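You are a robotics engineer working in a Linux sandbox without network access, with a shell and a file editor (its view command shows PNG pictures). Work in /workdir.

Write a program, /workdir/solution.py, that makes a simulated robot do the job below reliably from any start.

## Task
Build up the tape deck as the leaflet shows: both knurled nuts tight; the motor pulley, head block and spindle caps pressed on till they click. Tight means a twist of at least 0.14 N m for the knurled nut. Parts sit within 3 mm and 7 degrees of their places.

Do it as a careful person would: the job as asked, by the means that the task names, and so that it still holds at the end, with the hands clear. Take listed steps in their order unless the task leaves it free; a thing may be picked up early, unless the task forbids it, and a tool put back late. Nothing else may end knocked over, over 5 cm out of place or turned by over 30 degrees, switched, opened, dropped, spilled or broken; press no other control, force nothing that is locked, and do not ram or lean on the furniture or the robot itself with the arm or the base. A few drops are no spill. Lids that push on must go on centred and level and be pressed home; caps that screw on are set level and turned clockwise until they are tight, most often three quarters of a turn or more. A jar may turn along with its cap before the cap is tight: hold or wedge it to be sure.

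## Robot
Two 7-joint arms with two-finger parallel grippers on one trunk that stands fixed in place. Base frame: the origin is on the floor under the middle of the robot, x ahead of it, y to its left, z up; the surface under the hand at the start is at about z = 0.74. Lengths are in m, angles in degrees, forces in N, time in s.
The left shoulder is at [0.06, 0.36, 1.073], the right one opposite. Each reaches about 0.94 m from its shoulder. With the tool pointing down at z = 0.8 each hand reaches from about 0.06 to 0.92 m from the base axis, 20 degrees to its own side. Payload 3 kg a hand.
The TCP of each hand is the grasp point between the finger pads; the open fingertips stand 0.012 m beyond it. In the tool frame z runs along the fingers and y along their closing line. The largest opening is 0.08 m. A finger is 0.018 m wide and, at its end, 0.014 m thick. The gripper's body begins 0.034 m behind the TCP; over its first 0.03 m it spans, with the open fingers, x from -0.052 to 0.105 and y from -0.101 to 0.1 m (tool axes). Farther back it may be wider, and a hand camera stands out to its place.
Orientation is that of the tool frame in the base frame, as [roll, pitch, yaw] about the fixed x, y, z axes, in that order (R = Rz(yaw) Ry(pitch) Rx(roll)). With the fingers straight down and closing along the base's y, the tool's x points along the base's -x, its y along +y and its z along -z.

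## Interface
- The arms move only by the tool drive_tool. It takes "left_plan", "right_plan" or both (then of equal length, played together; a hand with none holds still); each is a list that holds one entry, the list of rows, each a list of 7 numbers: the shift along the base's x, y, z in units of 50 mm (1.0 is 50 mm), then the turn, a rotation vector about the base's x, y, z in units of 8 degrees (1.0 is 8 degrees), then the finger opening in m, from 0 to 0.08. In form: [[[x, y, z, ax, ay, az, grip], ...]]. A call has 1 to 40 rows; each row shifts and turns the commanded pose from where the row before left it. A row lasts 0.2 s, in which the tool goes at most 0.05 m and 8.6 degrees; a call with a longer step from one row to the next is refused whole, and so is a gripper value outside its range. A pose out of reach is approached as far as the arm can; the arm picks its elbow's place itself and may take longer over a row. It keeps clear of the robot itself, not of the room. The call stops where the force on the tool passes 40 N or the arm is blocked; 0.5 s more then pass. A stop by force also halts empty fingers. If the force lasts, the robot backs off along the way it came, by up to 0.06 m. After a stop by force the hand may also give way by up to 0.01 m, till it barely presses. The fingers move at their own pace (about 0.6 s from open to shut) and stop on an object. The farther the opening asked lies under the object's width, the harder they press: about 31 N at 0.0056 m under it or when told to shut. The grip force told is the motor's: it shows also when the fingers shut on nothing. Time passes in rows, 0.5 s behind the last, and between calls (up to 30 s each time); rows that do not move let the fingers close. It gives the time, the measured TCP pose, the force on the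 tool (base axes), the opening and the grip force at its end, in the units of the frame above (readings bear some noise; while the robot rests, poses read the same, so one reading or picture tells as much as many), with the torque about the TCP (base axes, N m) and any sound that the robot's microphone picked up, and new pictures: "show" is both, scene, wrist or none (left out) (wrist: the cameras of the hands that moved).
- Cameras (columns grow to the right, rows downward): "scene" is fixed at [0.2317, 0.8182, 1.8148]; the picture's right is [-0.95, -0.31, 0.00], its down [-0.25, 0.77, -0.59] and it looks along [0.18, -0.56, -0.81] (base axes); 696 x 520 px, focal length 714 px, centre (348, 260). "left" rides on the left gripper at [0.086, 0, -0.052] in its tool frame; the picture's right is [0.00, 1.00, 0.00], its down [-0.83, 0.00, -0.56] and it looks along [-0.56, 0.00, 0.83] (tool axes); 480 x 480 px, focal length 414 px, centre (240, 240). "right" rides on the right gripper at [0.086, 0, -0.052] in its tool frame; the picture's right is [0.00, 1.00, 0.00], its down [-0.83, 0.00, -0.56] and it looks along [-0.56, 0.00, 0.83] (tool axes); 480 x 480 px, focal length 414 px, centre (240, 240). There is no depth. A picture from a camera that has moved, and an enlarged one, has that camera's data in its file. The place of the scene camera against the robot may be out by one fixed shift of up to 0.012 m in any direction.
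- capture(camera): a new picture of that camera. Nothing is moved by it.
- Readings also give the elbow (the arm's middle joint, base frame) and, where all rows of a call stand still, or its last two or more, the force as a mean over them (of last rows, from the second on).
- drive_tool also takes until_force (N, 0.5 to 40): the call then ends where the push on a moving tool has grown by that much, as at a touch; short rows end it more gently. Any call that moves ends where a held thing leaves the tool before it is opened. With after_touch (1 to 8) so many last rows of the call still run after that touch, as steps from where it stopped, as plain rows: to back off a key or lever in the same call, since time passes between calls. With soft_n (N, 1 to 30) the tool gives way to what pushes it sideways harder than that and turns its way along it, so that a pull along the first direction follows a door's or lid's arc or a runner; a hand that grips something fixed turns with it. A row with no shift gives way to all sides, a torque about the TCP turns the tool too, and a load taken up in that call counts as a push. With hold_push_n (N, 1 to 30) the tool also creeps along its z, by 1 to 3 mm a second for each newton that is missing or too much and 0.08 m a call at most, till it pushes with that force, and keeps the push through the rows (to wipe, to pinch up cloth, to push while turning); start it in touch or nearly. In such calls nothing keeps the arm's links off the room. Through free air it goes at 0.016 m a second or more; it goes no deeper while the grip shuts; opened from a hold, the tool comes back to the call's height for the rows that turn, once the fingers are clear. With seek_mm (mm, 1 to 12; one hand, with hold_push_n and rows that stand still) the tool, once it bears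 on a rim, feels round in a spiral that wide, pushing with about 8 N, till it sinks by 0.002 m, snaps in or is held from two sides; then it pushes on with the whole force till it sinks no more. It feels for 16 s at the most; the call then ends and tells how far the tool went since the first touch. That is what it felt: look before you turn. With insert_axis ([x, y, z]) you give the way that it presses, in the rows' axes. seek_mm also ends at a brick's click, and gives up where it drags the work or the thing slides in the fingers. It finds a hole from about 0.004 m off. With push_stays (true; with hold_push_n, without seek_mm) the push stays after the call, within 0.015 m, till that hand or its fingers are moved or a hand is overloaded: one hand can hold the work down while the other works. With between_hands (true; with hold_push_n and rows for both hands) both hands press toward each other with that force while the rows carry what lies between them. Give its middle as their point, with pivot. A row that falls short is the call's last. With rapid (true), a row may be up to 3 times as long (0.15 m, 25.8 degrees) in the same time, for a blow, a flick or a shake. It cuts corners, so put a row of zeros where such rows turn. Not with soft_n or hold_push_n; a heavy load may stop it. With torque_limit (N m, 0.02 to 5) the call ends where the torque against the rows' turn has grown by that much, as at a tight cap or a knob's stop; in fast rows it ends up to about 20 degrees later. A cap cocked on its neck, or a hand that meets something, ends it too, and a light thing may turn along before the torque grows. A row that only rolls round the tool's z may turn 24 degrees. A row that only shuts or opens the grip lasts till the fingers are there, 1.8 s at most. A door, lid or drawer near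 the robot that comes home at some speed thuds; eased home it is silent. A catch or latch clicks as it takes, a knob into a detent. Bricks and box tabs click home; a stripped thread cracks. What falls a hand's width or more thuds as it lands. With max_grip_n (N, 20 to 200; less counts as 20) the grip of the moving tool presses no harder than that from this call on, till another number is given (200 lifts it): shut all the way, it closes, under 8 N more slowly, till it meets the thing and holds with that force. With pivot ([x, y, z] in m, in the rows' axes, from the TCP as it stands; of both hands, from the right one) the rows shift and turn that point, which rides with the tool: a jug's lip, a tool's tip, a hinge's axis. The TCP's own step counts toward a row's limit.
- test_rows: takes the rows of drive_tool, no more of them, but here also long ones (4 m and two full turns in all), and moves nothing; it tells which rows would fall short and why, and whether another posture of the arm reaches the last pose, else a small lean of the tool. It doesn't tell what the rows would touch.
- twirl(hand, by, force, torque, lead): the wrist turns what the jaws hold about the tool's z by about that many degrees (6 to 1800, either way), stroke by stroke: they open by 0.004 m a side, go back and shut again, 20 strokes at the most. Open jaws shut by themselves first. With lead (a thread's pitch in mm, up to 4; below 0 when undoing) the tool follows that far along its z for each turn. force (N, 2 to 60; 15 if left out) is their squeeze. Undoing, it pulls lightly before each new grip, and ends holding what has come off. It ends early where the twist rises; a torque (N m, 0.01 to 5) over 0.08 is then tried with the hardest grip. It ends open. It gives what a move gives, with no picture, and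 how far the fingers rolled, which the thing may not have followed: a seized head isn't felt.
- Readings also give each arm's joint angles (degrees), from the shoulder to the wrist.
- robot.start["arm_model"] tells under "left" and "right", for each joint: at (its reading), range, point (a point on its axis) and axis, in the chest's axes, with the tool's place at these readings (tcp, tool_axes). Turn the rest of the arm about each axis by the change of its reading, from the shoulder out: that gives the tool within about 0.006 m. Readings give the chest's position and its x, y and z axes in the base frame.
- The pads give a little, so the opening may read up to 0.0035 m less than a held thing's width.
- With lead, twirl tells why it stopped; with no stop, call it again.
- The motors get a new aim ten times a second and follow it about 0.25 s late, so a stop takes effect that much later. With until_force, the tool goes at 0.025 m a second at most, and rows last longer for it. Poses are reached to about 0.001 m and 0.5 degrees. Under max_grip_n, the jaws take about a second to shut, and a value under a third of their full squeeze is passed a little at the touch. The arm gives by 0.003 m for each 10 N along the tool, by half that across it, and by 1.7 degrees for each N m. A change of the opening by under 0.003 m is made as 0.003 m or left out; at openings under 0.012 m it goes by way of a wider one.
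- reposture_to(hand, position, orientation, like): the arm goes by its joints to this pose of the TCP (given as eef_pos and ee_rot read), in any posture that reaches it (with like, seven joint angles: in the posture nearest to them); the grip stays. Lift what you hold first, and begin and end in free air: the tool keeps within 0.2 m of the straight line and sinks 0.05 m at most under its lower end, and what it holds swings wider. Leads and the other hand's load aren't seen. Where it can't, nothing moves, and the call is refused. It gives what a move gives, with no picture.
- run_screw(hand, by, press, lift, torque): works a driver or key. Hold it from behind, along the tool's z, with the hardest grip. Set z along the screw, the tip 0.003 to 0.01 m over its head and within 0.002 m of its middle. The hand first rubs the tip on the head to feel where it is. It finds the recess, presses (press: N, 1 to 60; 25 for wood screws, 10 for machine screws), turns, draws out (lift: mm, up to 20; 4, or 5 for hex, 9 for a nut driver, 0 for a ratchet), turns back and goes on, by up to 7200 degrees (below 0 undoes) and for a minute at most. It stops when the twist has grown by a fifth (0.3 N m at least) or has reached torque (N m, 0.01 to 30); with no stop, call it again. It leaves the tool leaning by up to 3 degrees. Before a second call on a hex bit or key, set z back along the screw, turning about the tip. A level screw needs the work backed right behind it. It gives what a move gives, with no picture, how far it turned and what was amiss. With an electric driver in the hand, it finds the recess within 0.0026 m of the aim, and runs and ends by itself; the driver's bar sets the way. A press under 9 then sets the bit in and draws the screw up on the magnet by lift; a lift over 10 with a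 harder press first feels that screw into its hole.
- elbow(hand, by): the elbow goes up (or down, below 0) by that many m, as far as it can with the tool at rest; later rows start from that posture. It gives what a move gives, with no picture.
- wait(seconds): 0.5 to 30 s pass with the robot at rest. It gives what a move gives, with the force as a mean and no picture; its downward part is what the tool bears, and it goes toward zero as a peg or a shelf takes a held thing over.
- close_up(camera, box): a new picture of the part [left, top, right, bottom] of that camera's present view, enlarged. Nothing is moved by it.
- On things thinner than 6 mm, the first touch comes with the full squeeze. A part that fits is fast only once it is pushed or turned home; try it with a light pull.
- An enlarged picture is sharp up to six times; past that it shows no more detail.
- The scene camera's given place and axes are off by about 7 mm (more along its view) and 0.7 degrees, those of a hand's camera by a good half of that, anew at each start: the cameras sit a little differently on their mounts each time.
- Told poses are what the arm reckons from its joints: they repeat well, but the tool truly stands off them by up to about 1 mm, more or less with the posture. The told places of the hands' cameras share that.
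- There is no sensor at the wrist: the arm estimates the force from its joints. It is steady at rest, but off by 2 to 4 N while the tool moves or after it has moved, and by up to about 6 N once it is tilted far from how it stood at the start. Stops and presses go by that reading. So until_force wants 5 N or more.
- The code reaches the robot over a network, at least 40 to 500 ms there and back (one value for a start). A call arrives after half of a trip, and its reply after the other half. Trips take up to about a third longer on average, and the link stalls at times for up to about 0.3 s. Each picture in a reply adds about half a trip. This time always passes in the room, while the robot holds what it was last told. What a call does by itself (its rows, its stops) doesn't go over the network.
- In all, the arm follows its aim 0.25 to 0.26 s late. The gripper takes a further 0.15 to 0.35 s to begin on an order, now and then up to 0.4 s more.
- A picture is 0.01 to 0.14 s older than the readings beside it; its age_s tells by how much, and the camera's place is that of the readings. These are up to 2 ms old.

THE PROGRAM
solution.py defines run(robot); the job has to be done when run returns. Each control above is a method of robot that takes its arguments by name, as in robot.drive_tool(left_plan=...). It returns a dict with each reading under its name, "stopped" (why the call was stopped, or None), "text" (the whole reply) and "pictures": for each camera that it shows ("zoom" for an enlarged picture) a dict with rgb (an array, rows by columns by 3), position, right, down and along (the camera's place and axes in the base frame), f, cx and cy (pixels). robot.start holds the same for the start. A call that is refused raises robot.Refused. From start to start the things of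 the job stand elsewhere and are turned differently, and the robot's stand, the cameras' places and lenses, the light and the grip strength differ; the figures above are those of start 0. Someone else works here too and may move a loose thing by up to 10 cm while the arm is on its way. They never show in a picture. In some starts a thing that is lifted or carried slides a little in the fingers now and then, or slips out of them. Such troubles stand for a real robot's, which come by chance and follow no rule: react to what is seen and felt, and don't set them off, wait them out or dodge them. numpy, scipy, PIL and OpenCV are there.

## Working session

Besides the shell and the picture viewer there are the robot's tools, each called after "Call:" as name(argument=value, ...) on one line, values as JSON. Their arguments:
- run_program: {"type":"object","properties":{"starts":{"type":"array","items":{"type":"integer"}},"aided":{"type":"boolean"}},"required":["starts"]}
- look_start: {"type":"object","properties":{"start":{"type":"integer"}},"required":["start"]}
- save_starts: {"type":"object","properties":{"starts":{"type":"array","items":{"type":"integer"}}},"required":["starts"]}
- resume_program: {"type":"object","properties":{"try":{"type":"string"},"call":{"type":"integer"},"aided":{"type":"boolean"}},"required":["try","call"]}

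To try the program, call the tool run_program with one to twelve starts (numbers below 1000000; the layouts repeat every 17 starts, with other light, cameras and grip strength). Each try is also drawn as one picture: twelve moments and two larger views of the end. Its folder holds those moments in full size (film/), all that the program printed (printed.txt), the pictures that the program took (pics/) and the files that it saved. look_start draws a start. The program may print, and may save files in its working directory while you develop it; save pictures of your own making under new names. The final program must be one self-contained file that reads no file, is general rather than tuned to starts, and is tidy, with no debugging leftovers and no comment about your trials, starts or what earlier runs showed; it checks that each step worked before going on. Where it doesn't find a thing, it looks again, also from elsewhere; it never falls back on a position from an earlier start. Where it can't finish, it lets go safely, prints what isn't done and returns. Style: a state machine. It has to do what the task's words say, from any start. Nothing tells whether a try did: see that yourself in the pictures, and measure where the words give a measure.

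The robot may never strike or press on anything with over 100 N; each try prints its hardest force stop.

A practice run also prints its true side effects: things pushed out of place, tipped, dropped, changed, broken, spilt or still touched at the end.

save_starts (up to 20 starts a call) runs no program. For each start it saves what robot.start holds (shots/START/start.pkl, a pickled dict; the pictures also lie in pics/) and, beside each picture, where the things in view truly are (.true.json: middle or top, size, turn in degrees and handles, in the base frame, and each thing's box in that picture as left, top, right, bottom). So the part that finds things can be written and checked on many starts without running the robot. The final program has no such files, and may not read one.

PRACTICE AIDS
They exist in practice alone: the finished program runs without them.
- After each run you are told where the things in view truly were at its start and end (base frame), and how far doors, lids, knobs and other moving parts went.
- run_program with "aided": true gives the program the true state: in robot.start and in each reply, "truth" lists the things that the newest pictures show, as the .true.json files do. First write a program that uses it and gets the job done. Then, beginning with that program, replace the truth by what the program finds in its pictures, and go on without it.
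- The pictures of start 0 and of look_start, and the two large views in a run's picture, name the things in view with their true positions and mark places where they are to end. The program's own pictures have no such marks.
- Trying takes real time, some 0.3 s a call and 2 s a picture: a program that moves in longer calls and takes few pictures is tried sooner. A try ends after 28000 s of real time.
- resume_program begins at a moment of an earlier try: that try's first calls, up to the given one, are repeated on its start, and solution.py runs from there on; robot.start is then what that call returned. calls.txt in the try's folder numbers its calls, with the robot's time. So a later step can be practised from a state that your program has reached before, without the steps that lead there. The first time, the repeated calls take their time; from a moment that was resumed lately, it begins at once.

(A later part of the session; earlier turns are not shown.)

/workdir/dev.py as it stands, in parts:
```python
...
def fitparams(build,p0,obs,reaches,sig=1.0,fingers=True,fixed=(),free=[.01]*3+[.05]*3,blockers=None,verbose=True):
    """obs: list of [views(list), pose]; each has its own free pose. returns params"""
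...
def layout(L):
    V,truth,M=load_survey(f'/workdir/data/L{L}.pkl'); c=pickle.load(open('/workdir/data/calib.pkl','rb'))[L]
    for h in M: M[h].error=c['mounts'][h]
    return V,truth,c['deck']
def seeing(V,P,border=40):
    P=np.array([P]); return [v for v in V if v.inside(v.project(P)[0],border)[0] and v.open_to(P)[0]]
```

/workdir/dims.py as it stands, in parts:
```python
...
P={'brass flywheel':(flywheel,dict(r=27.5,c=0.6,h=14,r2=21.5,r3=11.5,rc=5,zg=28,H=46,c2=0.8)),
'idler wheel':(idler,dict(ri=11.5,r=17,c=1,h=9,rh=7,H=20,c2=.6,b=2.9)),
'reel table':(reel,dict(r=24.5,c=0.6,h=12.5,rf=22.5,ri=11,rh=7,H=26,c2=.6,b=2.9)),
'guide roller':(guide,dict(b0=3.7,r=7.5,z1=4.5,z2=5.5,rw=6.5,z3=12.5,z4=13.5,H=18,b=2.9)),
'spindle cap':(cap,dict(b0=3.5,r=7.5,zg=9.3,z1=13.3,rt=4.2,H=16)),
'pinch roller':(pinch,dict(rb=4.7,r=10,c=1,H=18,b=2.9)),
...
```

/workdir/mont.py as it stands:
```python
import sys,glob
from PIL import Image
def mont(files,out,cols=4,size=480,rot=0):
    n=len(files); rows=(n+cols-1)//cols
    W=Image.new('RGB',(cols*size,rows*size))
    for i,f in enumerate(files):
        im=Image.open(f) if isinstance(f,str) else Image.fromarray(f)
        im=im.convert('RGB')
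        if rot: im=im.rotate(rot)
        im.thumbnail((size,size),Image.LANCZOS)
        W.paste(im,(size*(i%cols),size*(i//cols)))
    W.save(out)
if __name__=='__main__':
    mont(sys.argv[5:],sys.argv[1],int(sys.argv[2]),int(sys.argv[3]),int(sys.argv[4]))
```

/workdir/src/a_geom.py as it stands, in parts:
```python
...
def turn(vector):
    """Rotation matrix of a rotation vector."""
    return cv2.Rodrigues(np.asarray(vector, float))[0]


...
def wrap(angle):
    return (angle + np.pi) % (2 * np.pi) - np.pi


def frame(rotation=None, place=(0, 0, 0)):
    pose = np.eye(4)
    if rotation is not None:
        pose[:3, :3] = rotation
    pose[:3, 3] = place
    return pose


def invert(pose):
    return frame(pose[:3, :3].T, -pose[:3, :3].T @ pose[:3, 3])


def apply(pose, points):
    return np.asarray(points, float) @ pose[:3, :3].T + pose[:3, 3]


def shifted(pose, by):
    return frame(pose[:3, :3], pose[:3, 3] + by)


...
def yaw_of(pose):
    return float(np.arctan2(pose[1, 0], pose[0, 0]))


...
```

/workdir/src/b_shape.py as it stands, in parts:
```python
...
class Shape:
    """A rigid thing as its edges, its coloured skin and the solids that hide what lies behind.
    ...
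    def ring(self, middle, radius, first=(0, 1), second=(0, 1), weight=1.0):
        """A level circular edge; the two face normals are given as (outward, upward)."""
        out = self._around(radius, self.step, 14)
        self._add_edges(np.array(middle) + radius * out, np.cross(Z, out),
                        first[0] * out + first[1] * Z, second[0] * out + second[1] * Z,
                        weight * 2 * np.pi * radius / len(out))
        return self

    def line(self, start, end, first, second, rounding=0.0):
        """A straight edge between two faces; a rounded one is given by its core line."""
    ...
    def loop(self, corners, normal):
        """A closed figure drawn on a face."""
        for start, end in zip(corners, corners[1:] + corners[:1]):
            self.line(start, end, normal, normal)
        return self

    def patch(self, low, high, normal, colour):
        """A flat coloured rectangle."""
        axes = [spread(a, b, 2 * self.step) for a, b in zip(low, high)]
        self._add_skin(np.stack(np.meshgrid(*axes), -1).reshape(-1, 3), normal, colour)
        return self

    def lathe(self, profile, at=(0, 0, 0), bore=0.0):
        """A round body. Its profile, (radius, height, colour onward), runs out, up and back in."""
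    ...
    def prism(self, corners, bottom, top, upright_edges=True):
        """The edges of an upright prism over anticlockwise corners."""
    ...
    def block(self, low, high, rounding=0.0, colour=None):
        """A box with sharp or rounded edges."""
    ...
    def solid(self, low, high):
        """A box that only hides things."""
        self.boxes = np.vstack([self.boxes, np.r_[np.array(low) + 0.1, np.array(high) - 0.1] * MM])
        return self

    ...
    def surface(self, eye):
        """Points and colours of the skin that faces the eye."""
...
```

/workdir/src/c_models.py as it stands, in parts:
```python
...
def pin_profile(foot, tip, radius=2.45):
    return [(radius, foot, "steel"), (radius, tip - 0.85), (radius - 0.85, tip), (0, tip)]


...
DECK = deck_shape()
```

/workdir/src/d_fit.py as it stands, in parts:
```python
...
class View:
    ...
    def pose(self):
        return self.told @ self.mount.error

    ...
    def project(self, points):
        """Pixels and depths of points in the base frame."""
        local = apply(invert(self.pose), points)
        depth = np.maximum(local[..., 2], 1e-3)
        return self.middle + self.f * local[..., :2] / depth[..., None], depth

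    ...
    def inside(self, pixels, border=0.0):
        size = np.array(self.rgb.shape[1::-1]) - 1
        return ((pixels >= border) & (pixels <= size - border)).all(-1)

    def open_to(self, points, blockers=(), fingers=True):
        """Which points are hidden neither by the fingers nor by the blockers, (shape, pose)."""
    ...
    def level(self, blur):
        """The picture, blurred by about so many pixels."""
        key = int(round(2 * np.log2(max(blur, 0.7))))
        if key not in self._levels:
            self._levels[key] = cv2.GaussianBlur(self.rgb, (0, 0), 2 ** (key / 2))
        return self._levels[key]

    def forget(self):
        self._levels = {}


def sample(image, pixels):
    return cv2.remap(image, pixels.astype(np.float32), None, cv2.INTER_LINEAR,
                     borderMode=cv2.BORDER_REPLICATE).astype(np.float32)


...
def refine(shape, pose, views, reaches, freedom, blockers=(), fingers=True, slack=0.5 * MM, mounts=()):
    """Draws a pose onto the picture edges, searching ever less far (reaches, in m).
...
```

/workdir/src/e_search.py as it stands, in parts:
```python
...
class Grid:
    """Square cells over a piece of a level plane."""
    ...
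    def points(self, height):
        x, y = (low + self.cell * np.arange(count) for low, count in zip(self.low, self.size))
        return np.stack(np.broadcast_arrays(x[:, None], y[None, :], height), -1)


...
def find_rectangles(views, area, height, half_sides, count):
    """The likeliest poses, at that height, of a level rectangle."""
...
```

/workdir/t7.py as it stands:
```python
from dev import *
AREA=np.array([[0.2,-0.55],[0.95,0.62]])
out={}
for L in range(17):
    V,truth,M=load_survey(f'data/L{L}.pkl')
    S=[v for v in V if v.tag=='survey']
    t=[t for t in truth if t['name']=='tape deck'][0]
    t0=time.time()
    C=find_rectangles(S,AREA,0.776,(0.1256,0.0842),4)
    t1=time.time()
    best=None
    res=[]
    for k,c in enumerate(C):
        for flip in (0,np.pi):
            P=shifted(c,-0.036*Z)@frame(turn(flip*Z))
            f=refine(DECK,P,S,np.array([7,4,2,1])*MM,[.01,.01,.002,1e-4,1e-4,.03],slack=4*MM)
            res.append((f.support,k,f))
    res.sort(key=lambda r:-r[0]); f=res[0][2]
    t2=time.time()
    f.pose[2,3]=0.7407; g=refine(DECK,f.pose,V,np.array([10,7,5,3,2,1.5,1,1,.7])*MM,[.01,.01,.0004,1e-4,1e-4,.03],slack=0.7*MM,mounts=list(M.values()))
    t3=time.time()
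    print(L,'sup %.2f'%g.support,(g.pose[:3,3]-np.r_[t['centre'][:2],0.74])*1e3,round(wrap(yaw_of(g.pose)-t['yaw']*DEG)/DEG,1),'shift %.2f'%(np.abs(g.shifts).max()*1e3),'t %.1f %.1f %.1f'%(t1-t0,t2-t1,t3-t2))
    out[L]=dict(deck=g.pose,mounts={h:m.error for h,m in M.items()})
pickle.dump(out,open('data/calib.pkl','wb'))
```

View /workdir/v/a.png

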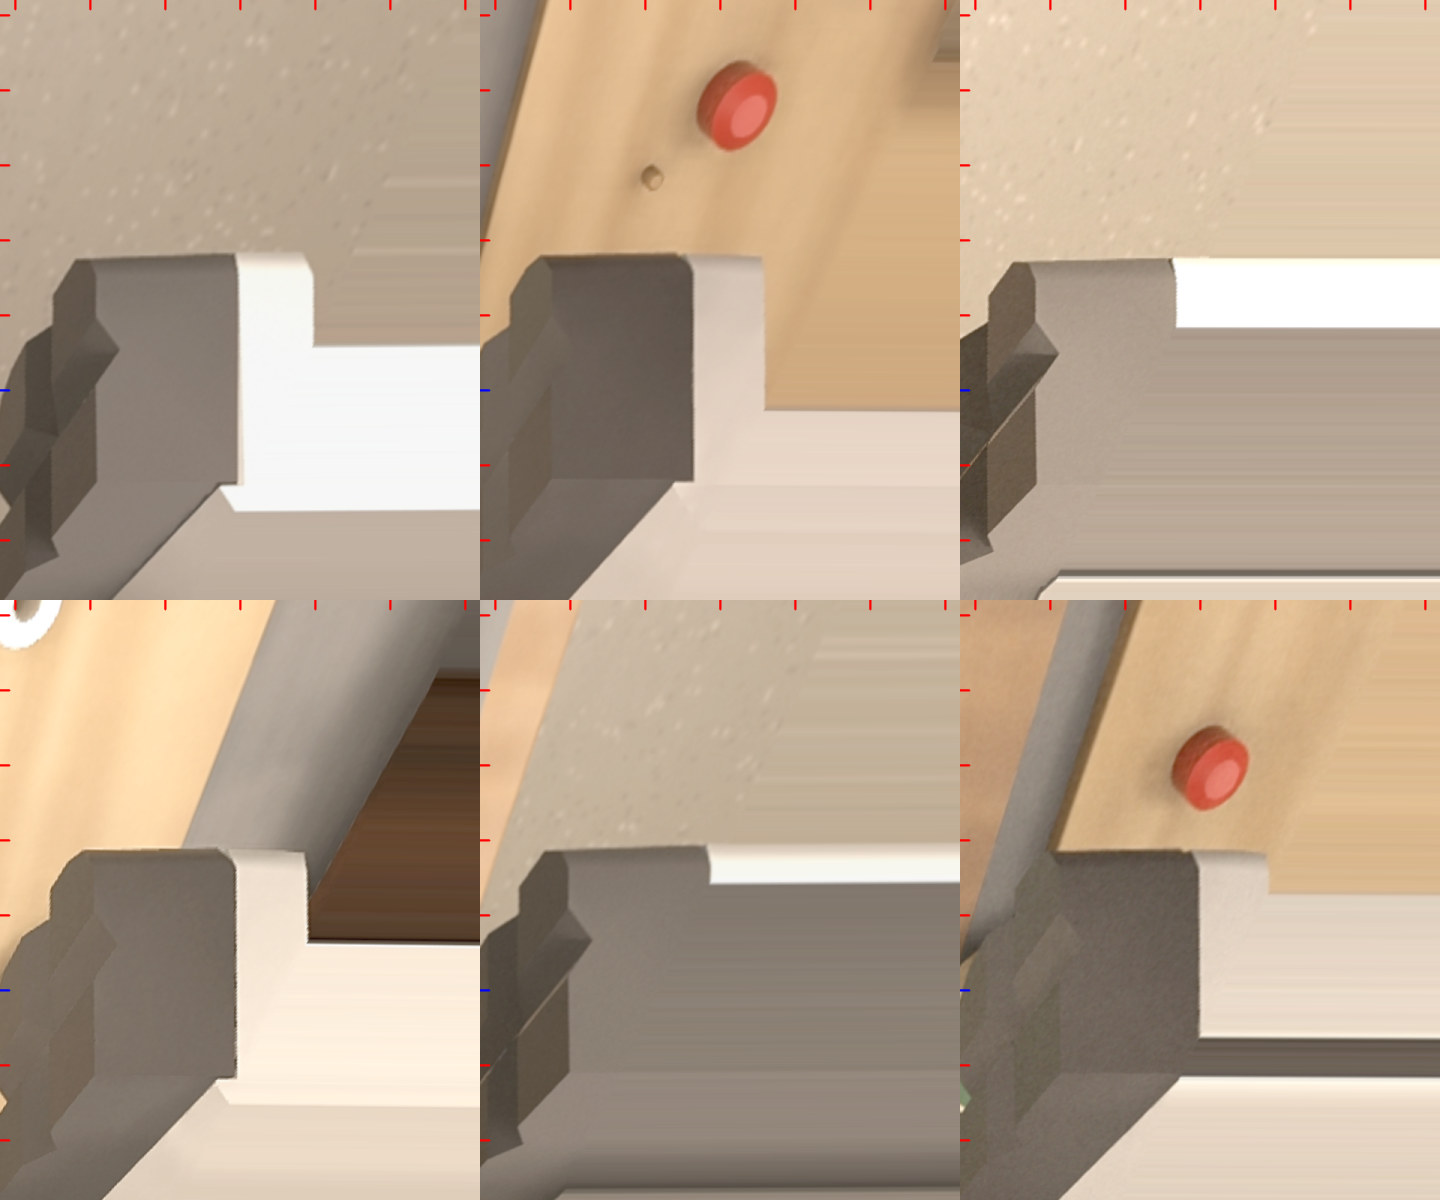

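```bash
cd /workdir; python t7.py >/dev/null; cat > t13.py <<'E'
from dims import *
labels=pickle.load(open('data/labels.pkl','rb'))
Ls=[0,1,2,3,5,8,9,12,14]
data={L:layout(L) for L in Ls}
for name,(build,p0) in P.items():
    obs=[]
    for L in Ls:
        V,truth,deck=data[L]
        for o in labels[L]:
            if o['name']!=name: continue
            t=o['truth']; T=o['pose'].copy()
            c=np.array([0,-0.002 if name=='head block' else 0,t['size'][2]/2])
            if t['tilt']==0:
                T[:3,:3]=turn(Z*yaw_of(T)); T[2,3]=t['foot_top_z'][0]+0.0007
            else: T[2,3]+=t['centre'][2]+0.0007-apply(T,c)[2]
            vs=[v for v in seeing(V,t['centre'],30) if v.open_to(np.array([t['centre']])+[[0,0,-0.008],[0.01,0,-.008],[-0.01,0,-.008],[0,.01,-.008],[0,-.01,-.008]],[(DECK,deck)]).all()]
            vs.sort(key=lambda v:np.linalg.norm(v.eye-t['centre']))
            if len(vs)>1: obs.append([vs[:4],T])
    print(name,len(obs),end=' ')
    fitparams(build,p0,obs[:10],np.array([1,0.8,0.7,0.7])*MM,sig=0.5,free=[.003,.003,.0003,.05,.05,.05])
    for L in Ls:
        for v in data[L][0]: v.forget()
E
time python t13.py
```

```text
brass flywheel 9 support 0.838 r=27.27 c=0.04 h=14.13 r2=21.66 r3=11.82 rc=4.85 zg=28.17 H=45.68 c2=1.11
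idler wheel 9 support 0.804 ri=11.47 r=17.19 c=1.01 h=8.64 rh=6.91 H=19.82 c2=0.54 b=2.55
reel table 18 support 0.889 r=24.62 c=0.02 h=11.27 rf=22.62 ri=10.80 rh=6.79 H=25.08 c2=-0.04 b=2.60
guide roller 18 support 0.736 b0=4.62(0.3) r=7.91 z1=4.47 z2=5.53 rw=6.63 z3=12.45 z4=13.48 H=17.86 b=3.10
spindle cap 18 support 0.782 b0=4.22(0.4) r=7.46 zg=9.44 z1=12.58 rt=4.04 H=15.77
pinch roller 9 support 0.821 rb=4.54 r=10.09 c=0.60 H=17.55 b=2.54
motor pulley 9 support 0.696 b0=3.17 r=7.86 c=0.47 z1=12.99 z2=14.19 r2=6.03 c2=0.48 H=24.01
knurled nut 18 support 0.751 b0=3.14 rc=5.56 z1=4.87 r=8.99 c=0.02 c2=0.03 H=13.78 b=2.51
head block 9 support 0.76 a=17.85 yf=-8.85 yb=8.89 H=21.72 ro=1.55 zg=10.83 hx=9.07 hw=5.59 hy=-12.84 hz0=5.10 hz1=17.22 px=10.96(0.5) pr=2.53(0.4) sx=15.28 sy0=-7.24 sy1=-3.77
head plate 9 support 0.864 a=97.89 b=21.94 c=5.74 h=4.82 sx=85.97 sr=2.78 cx=22.03 cy=7.91 cr=5.59 px=22.05 py=-7.98 ph=21.11 pr=2.46 h1=-42.93 h2=-20.92 hy=11.05 hh=9.14 hr=1.91
real	0m19.560s
user	0m19.444s
sys	0m0.740s
```

```bash
cd /workdir; cat >> src/c_models.py <<'E'
def head_block_shape():
    shape = Shape(1.2).block((-18, -9, 0), (18, 9, 21.3), 1.5, "black")
    shape.line((-17, 9, 10.4), (17, 9, 10.4), Y, Y)
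    for side in (-1, 1):
        shape.line((18 * side, -8, 10.4), (18 * side, 8, 10.4), side * X, side * X)
        shape.block((9 * side - 5.5, -12.9, 4.7), (9 * side + 5.5, -8, 16.8), 0.8, "steel")
        shape.ring((11 * side, 0, 0), 2.6, (0, -1), (0, -1))
    shape.loop([(-15.3, -7.3, 21.3), (15.3, -7.3, 21.3), (15.3, -3.8, 21.3), (-15.3, -3.8, 21.3)], Z)
    shape.colours[(shape.skin[:, 5] > 0.9) & (np.abs(shape.skin[:, 1] + 5.5 * MM) < 2 * MM)] = "yellow"
    return shape


PLATE_TOP = 5.0
PINCH_PIN, HEAD_PINS = (22, -8), ((-43, 11), (-21, 11))


def plate_shape():
    corners = [(92.2 * sx + 5.8 * np.cos(angle), 16.2 * sy + 5.8 * np.sin(angle))
               for k, (sx, sy) in enumerate(((1, 1), (-1, 1), (-1, -1), (1, -1)))
               for angle in (k + np.linspace(0, 1, 4)) * np.pi / 2]
    shape = Shape(2.0).prism(corners, 0, PLATE_TOP, upright_edges=False)
    shape.solid((-97, -21.7, 0), (97, 21.7, PLATE_TOP))
    shape.patch((-96, -22, PLATE_TOP), (96, 22, PLATE_TOP), Z, "blue")
    for x, y, radius in ((-86, 0, 2.8), (86, 0, 2.8), (22, 8, 5.6)):
        shape.ring((x, y, PLATE_TOP), radius)
    shape.lathe(pin_profile(0, 21), (*PINCH_PIN, PLATE_TOP))
    for pin in HEAD_PINS:
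        shape.lathe(pin_profile(0, 9, 1.9), (*pin, PLATE_TOP))
    return shape


@dataclass(eq=False)
class Kind:
    """A kind of part. Its frame lies in the middle of its foot as it is to stand on the deck."""
    name: str
    shape: Shape
    height: float
    grips: tuple            # where the fingers can take it: (lowest, highest z, width), in mm
    round: bool = True
    reversible: bool = False

    @property
    def middle(self):
        return self.height / 2 * MM * Z


def turned_part(name, step, grips, profile, reversible=False):
    shape = Shape(step).lathe([(2.7, 0.9), *profile], bore=profile[-1][0] * MM / MM)
    return Kind(name, shape, profile[-1][1], grips, reversible=reversible)


PULLEY = turned_part("motor pulley", 0.8, ((14.5, 24, 12), (0, 13, 16)), [
    (3.3, 0, "brass"), (7.4, 0), (7.9, 0.5, "brass"), (7.9, 13), (6, 14.2, "brass"), (6, 23.4),
    (5.4, 24, "brass"), (0, 24)])
FLYWHEEL = turned_part("flywheel", 1.5, ((16, 46, 10), (0, 14, 55)), [
    (3.7, 0, "brass"), (27.3, 0, "brass"), (27.3, 14.2, "brass"), (21.7, 14.2, "brass"),
    (11.8, 14.2, "brass"), (4.9, 14.2, "steel"), (4.9, 28.3, "steel"), (4.9, 45), (3.9, 46, "steel"), (0, 46)])
IDLER = turned_part("idler wheel", 1.2, ((10, 20, 14), (0, 9, 34)), [
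    (3.7, 0, "steel"), (11.5, 0, "black"), (16.2, 0), (17.2, 1, "black"), (17.2, 7.8), (16.2, 8.8, "black"),
    (11.5, 8.8, "steel"), (6.9, 8.8, "steel"), (6.9, 19.5), (6.4, 20, "steel"), (2.6, 20)])
NUT = turned_part("knurled nut", 0.8, ((5, 14, 18),), [
    (3.2, 0, "steel"), (5.5, 0, "steel"), (5.5, 5, "steel"), (9, 5, "steel"), (9, 14, "steel"), (2.5, 14)])
PINCH = turned_part("pinch roller", 0.9, ((0, 18, 20),), [
    (3.7, 0), (4.6, 0, "black"), (9.4, 0), (10.1, 0.7, "black"), (10.1, 17.3), (9.4, 18, "black"),
    (4.6, 18, "brass"), (2.6, 18)], reversible=True)
GUIDE = turned_part("guide roller", 0.8, ((0, 18, 15.5),), [
    (3.7, 0, "white"), (7.8, 0, "white"), (7.8, 4.5), (6.6, 5.5, "white"), (6.6, 12.5), (7.8, 13.5, "white"),
    (7.8, 18, "white"), (3, 18)], reversible=True)
REEL = turned_part("reel table", 1.5, ((13.5, 26, 14), (0, 12, 49)), [
    (3.7, 0, "white"), (24.6, 0, "white"), (24.6, 12, "white"), (22.6, 12.5, "green"), (10.8, 12.5, "white"),
    (6.9, 12, "white"), (6.9, 25.8, "white"), (2.6, 25.8)])
CAP = turned_part("spindle cap", 0.8, ((0, 13, 15),), [
    (3.5, 0, "red"), (7.5, 0, "red"), (7.5, 9.4, "red"), (7.5, 12.9, "red"), (4.1, 16, "red"), (0, 16)])
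HEAD = Kind("head block", head_block_shape(), 21.3, ((0, 21, 36),), round=False)
PLATE = Kind("head plate", plate_shape(), 5, ((0, 5, 44),), round=False)
SMALL_KINDS = (PULLEY, FLYWHEEL, IDLER, NUT, PINCH, GUIDE, REEL, CAP, HEAD)


E
sed -i 's| \* MM / MM)|)|' src/c_models.py
cat >> dev.py <<'E'
KIND={'brass flywheel':FLYWHEEL,'idler wheel':IDLER,'reel table':REEL,'guide roller':GUIDE,'spindle cap':CAP,'pinch roller':PINCH,'motor pulley':PULLEY,'knurled nut':NUT,'head block':HEAD,'head plate':PLATE}
E
cat > t14.py <<'E'
from dev import *
import collections
labels=pickle.load(open('data/labels.pkl','rb'))
C=collections.defaultdict(list); rng=np.random.default_rng(0)
for L in range(17):
    V,truth,deck=layout(L)
    for o in labels[L]:
        k=KIND[o['name']]; t=o['truth']; T=o['pose'].copy()
        c=np.array([0,-0.002 if k is HEAD else 0,t['size'][2]/2]); T[2,3]+=t['centre'][2]+0.0007-apply(T,c)[2]
        vs=[v for v in seeing(V,t['centre'],30) if v.open_to(np.array([t['centre']])+[[0,0,-0.008],[0.01,0,-.008],[-0.01,0,-.008],[0,.01,-.008],[0,-.01,-.008]],[(DECK,deck)]).all()]
        if not vs: continue
        f=refine(k.shape,T,vs,np.array([2,1.2,.8])*MM,[.003,.003,.0007,.1,.1,.1],slack=0.7*MM); o['pose']=f.pose; o['support']=f.support
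        for v,s in zip(vs,f.shifts):
            P=shifted(f.pose,s); p,col=k.shape.surface(apply(invert(P),v.eye)); px=v.project(apply(P,p))[0]
            rgb=sample(v.level(1),px[None])[0]
            for cname in set(col):
                x=rgb[col==cname]; C[cname+(' '+k.name[:5] if cname in('brass','steel','white') else '')].append(x[rng.integers(len(x),size=6)])
    for v in V:
        if v.tag=='survey':
            for t in truth:
                if 'board' in t['name']:
                    p=np.array(t['centre'])+rng.uniform(-1,1,(20,3))*[.12,.06,0]; px=v.project(p)[0]; px=px[v.inside(px)&v.open_to(p)]
                    if len(px): C['board'].append(sample(v.level(1),px[None])[0])
            p=apply(deck,rng.uniform(-1,1,(20,3))*[.15,.11,0]); px=v.project(p)[0]; px=px[v.inside(px)&v.open_to(p,[(DECK,deck)])]
            if len(px): C['mat'].append(sample(v.level(1),px[None])[0])
        v.forget()
pickle.dump(labels,open('data/labels.pkl','wb'))
pickle.dump({k:np.vstack(v) for k,v in C.items()},open('data/colours.pkl','wb'))
E
python t14.py; cat > t15.py <<'E'
from dev import *
C=pickle.load(open('data/colours.pkl','rb'))
ims=[]
for k in sorted(C):
    x=np.log(C[k]+12); a=x[:,0]-x[:,1]; b=x[:,1]-x[:,2]; l=x.mean(1)
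    print('%-12s'%k,len(x),'r-g',np.percentile(a,[5,25,50,75,95]),'g-b',np.percentile(b,[5,25,50,75,95]),'lum',np.exp(np.percentile(l,[5,25,50,75,95])).round()-12)
E
python t15.py
```

```text
black        1458 r-g [0.11 0.15 0.18 0.25 0.35] g-b [0.1  0.14 0.18 0.28 0.41] lum [ 19.  35.  63.  85. 120.]
blue         414 r-g [-0.18 -0.13 -0.07 -0.02  0.06] g-b [-0.21 -0.17 -0.13 -0.09 -0.02] lum [ 85. 112. 133. 156. 200.]
board        1863 r-g [-0.06  0.15  0.24  0.27  0.32] g-b [-0.1   0.32  0.36  0.39  0.44] lum [ 99. 146. 167. 185. 211.]
brass flywh  378 r-g [0.   0.18 0.31 0.35 0.47] g-b [0.03 0.61 0.77 0.86 0.98] lum [ 47.  81. 127. 171. 239.]
brass motor  462 r-g [0.04 0.31 0.39 0.45 0.5 ] g-b [0.22 0.66 0.86 0.99 1.17] lum [ 51.  63.  74.  99. 218.]
brass pinch  522 r-g [0.02 0.22 0.28 0.31 0.36] g-b [0.06 0.5  0.59 0.68 0.76] lum [ 53.  76. 100. 139. 212.]
green        942 r-g [-0.18 -0.15 -0.13 -0.09 -0.02] g-b [0.3  0.34 0.36 0.38 0.41] lum [ 82.  95. 105. 114. 127.]
mat          270 r-g [0.06 0.09 0.1  0.13 0.19] g-b [0.07 0.1  0.12 0.14 0.17] lum [ 62.  87. 105. 125. 138.]
red          774 r-g [0.56 0.82 0.99 1.13 1.27] g-b [0.16 0.27 0.35 0.42 0.5 ] lum [ 39.  59.  77.  94. 139.]
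steel flywh  378 r-g [0.   0.02 0.19 0.31 0.36] g-b [0.   0.04 0.26 0.58 0.77] lum [ 54.  80. 103. 221. 251.]
steel head   804 r-g [-0.11  0.03  0.11  0.19  0.3 ] g-b [-0.16  0.03  0.14  0.28  0.47] lum [ 36.  63.  87. 122. 205.]
steel idler  342 r-g [0.   0.   0.07 0.13 0.22] g-b [0.   0.01 0.1  0.15 0.24] lum [ 81. 127. 199. 237. 254.]
steel knurl  1062 r-g [0.   0.01 0.1  0.18 0.3 ] g-b [0.   0.03 0.12 0.22 0.43] lum [ 67. 112. 168. 230. 255.]
white guide  822 r-g [0.   0.01 0.09 0.2  0.27] g-b [0.   0.04 0.15 0.25 0.33] lum [ 94. 132. 200. 236. 253.]
white reel   954 r-g [0.   0.02 0.1  0.2  0.28] g-b [0.08 0.16 0.25 0.34 0.42] lum [ 80. 116. 183. 222. 241.]
yellow       486 r-g [0.01 0.05 0.11 0.17 0.26] g-b [0.22 0.38 0.55 0.68 0.84] lum [ 86. 137. 162. 185. 216.]
```

```bash
cd /workdir; cat > t16.py <<'E'
from dev import *
ims=[]
for L in (0,3,10,12,16,7):
    V,truth,deck=layout(L)
    g=Grid((0.15,-0.68),(1.1,0.68),0.0026)
    acc=np.zeros((*g.size,3)); best=np.full(g.size,9.)
    P=g.points(0.745)
    for v in V:
        if v.tag!='survey': continue
        px,d=v.project(P); ok=v.inside(px)&(sample(v.clear,px)>.99); dist=np.linalg.norm(P-v.eye,axis=-1); m=ok&(dist<best)
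        acc[m]=sample(v.level(2),px)[m]; best[m]=dist[m]
    ims.append(acc[::-1,::-1].astype(np.uint8))
    print(L,[(t['name'],t['centre'],t['yaw']) for t in truth if t['name'] not in KIND and 'deck' not in t['name'][:9]])
Image.fromarray(np.vstack([np.hstack(ims[:3]),np.hstack(ims[3:])])).save('v/a.png')
E
python t16.py
```

```text
0 [('putty tin', [0.57, -0.425, 0.757], -100.0), ('record brush', [0.665, -0.425, 0.759], -8.0), ('wheel board', [0.477, -0.165, 0.748], -90.0)]
3 [('wheel board', [0.65, -0.276, 0.748], -92.0)]
10 [('wheel board', [0.44, -0.27, 0.748], -90.0), ('fluid bottle', [0.705, -0.53, 0.782], -90.0), ('putty tin', [0.52, -0.525, 0.757], -100.0)]
12 [('putty tin', [0.72, -0.375, 0.757], -100.0), ('wheel board', [0.643, -0.108, 0.748], -90.0)]
16 [('wheel board', [0.44, -0.27, 0.748], -90.0), ('fluid bottle', [0.705, -0.53, 0.782], -90.0)]
7 [('putty tin', [0.62, -0.425, 0.757], -100.0), ('wheel board', [0.54, -0.17, 0.748], -90.0)]
```

View /workdir/v/a.png

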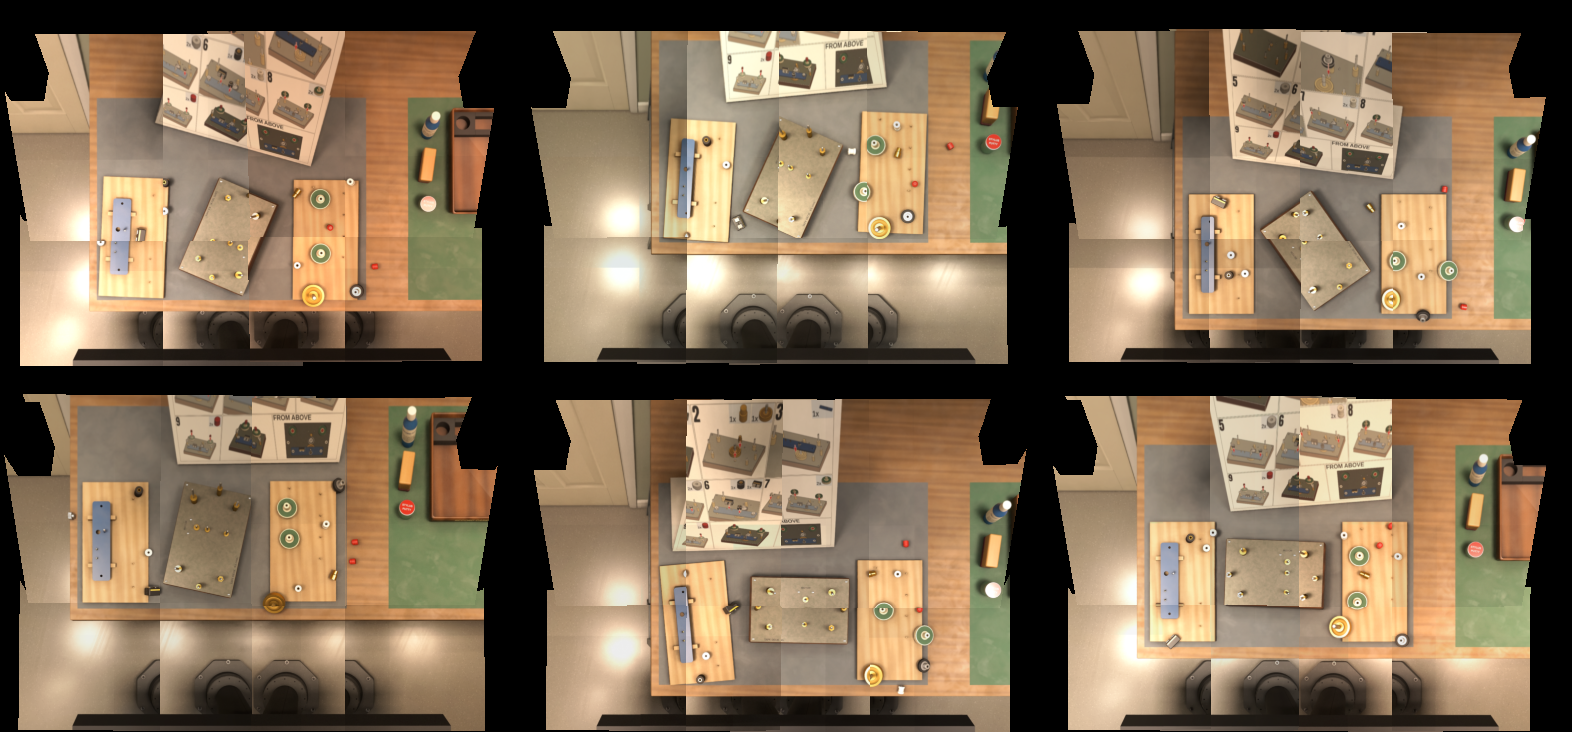

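```bash
cd /workdir; cat > t17.py <<'E'
from dev import *
AREA=np.array([[0.2,-0.55],[0.95,0.62]])
BOARD=Shape(3).block((-155,-85,0),(155,85,10))
acc={0:[],1:[]}; leaf=[]; out={}
for L in range(17):
    V,truth,deck=layout(L)
    S=[v for v in V if v.tag=='survey']
    C=find_rectangles(S,AREA,0.7507,(0.155,0.085),5)
    F=[refine(BOARD,shifted(frame(turn(Z*(wrap(2*yaw_of(c))/2)),c[:3,3]),-0.01*Z),S,np.array([5,3,2,1,1])*MM,[.01,.01,.0005,1e-4,1e-4,.03],[(DECK,deck)],slack=0.7*MM) for c in C]
    print(L,[round(f.support,2) for f in F],end=' ')
    F=sorted(sorted(F,key=lambda f:-f.support)[:2],key=lambda f:f.pose[1,3]); out[L]=[f.pose for f in F]
    for k,f in enumerate(F):
        t=[t for t in truth if t['name']==('wheel board','deck parts board')[k]][0]
        print((f.pose[:3,3]-t['centre'])[:2]*1e3,round(yaw_of(f.pose)/DEG-90-t['yaw'],1),end=' ')
        g=Grid((-0.16,-0.09),(0.16,0.09),0.0004); P=apply(f.pose,g.points(0.0135))
        best=np.full(g.size,9.); im=np.zeros((*g.size,3))
        for v in S:
            px,d=v.project(P); ok=v.inside(px)&(sample(v.clear,px)>.99); dist=np.linalg.norm(P-v.eye,axis=-1); m=ok&(dist<best)
            im[m]=sample(v.rgb,px)[m]; best[m]=dist[m]
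        acc[k].append((im/np.median(im[...,1])*150).astype(np.float32))
    print()
    for t in truth:
        if t['name']=='tape deck leaflet' and L in (0,10,16):
            T=frame(turn(Z*(t['yaw']+90)*DEG),(*t['centre'][:2],0.7407))@frame(turn(Y*32*DEG),(-0.0965,0,0))
            g=Grid((-0.23,-0.02),(0.23,0.33),0.0009); q=g.points(0); P=apply(T,q[...,[2,0,1]])
            v=min(S,key=lambda v:np.linalg.norm(v.eye-apply(T,(-0.35,0,0.1))))
            leaf.append(sample(v.rgb,v.project(P)[0]).transpose(1,0,2)[::-1,::-1].astype(np.uint8))
pickle.dump(out,open('data/boards.pkl','wb'))
a=np.hstack([np.clip(np.median(acc[k],0),0,255).astype(np.uint8).transpose(1,0,2)[::-1] for k in (0,1)]); b=np.hstack(leaf)
W=np.zeros((a.shape[0]+b.shape[0],a.shape[1],3),np.uint8); W[:a.shape[0]]=a; W[a.shape[0]:,:b.shape[1]]=b
Image.fromarray(W).save('v/a.png')
E
python t17.py
```

```text
0 [0.74, 0.69, 0.5, 0.32, 0.41] [-0.68  0.79] -0.4 [-1.15 -1.36] -0.3 
1 [0.88, 0.74, 0.31, 0.68, 0.53] [0.1  1.63] -0.1 [-0.78  0.19] 0.0 
2 [0.89, 0.79, 0.46, 0.19, 0.66] [-0.56  0.63] 0.0 [-0.07  0.66] 0.0 
3 [0.91, 0.74, 0.63, 0.49, 0.32] [ 0.35 -0.57] -0.1 [ 0.35 -1.02] 0.4 
4 [0.87, 0.76, 0.59, 0.58, 0.46] [3.78 0.08] -0.2 [0.03 1.02] -0.4 
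5 [0.84, 0.73, 0.55, 0.26, 0.2] [ 0.93 -0.14] -0.0 [1.67 0.02] 0.2 
6 [0.78, 0.28, 0.68, 0.3, 0.61] [-0.16  2.  ] -0.2 [ 1.65 -1.79] 0.2 
7 [0.89, 0.74, 0.34, 0.76, 0.68] [-45.37 501.09] 0.0 [-0.92  1.11] -0.0 
8 [0.85, 0.7, 0.48, 0.35, 0.58] [-1.47  1.14] -0.1 [ 0.59 -0.98] -0.4 
9 [0.87, 0.43, 0.76, 0.71, 0.28] [  0.13 500.58] -0.0 [-45.93   0.58] -0.0 
10 [0.92, 0.76, 0.65, 0.57, 0.19] [0.05 2.52] -0.1 [0.25 0.75] -0.0 
11 [0.88, 0.4, 0.68, 0.67, 0.29] [-0.27 -0.44] -0.3 [-0.76 -0.66] -0.1 
12 [0.86, 0.79, 0.37, 0.63, 0.62] [0.61 1.22] 0.0 [0.71 1.22] -0.0 
13 [0.82, 0.88, 0.43, 0.63, 0.54] [-0.8  -0.36] 0.0 [ 0.16 -1.41] -0.6 
14 [0.86, 0.46, 0.72, 0.58, 0.19] [-0.2   0.01] 0.1 [ 0.84 -0.13] -0.5 
15 [0.78, 0.7, 0.59, 0.22, 0.44] [-0.39  1.29] -0.3 [0.68 0.23] -0.5 
16 [0.89, 0.77, 0.49, 0.58, 0.45] [-0.17  1.48] 0.0 [-0.17  0.4 ] 0.1 
```

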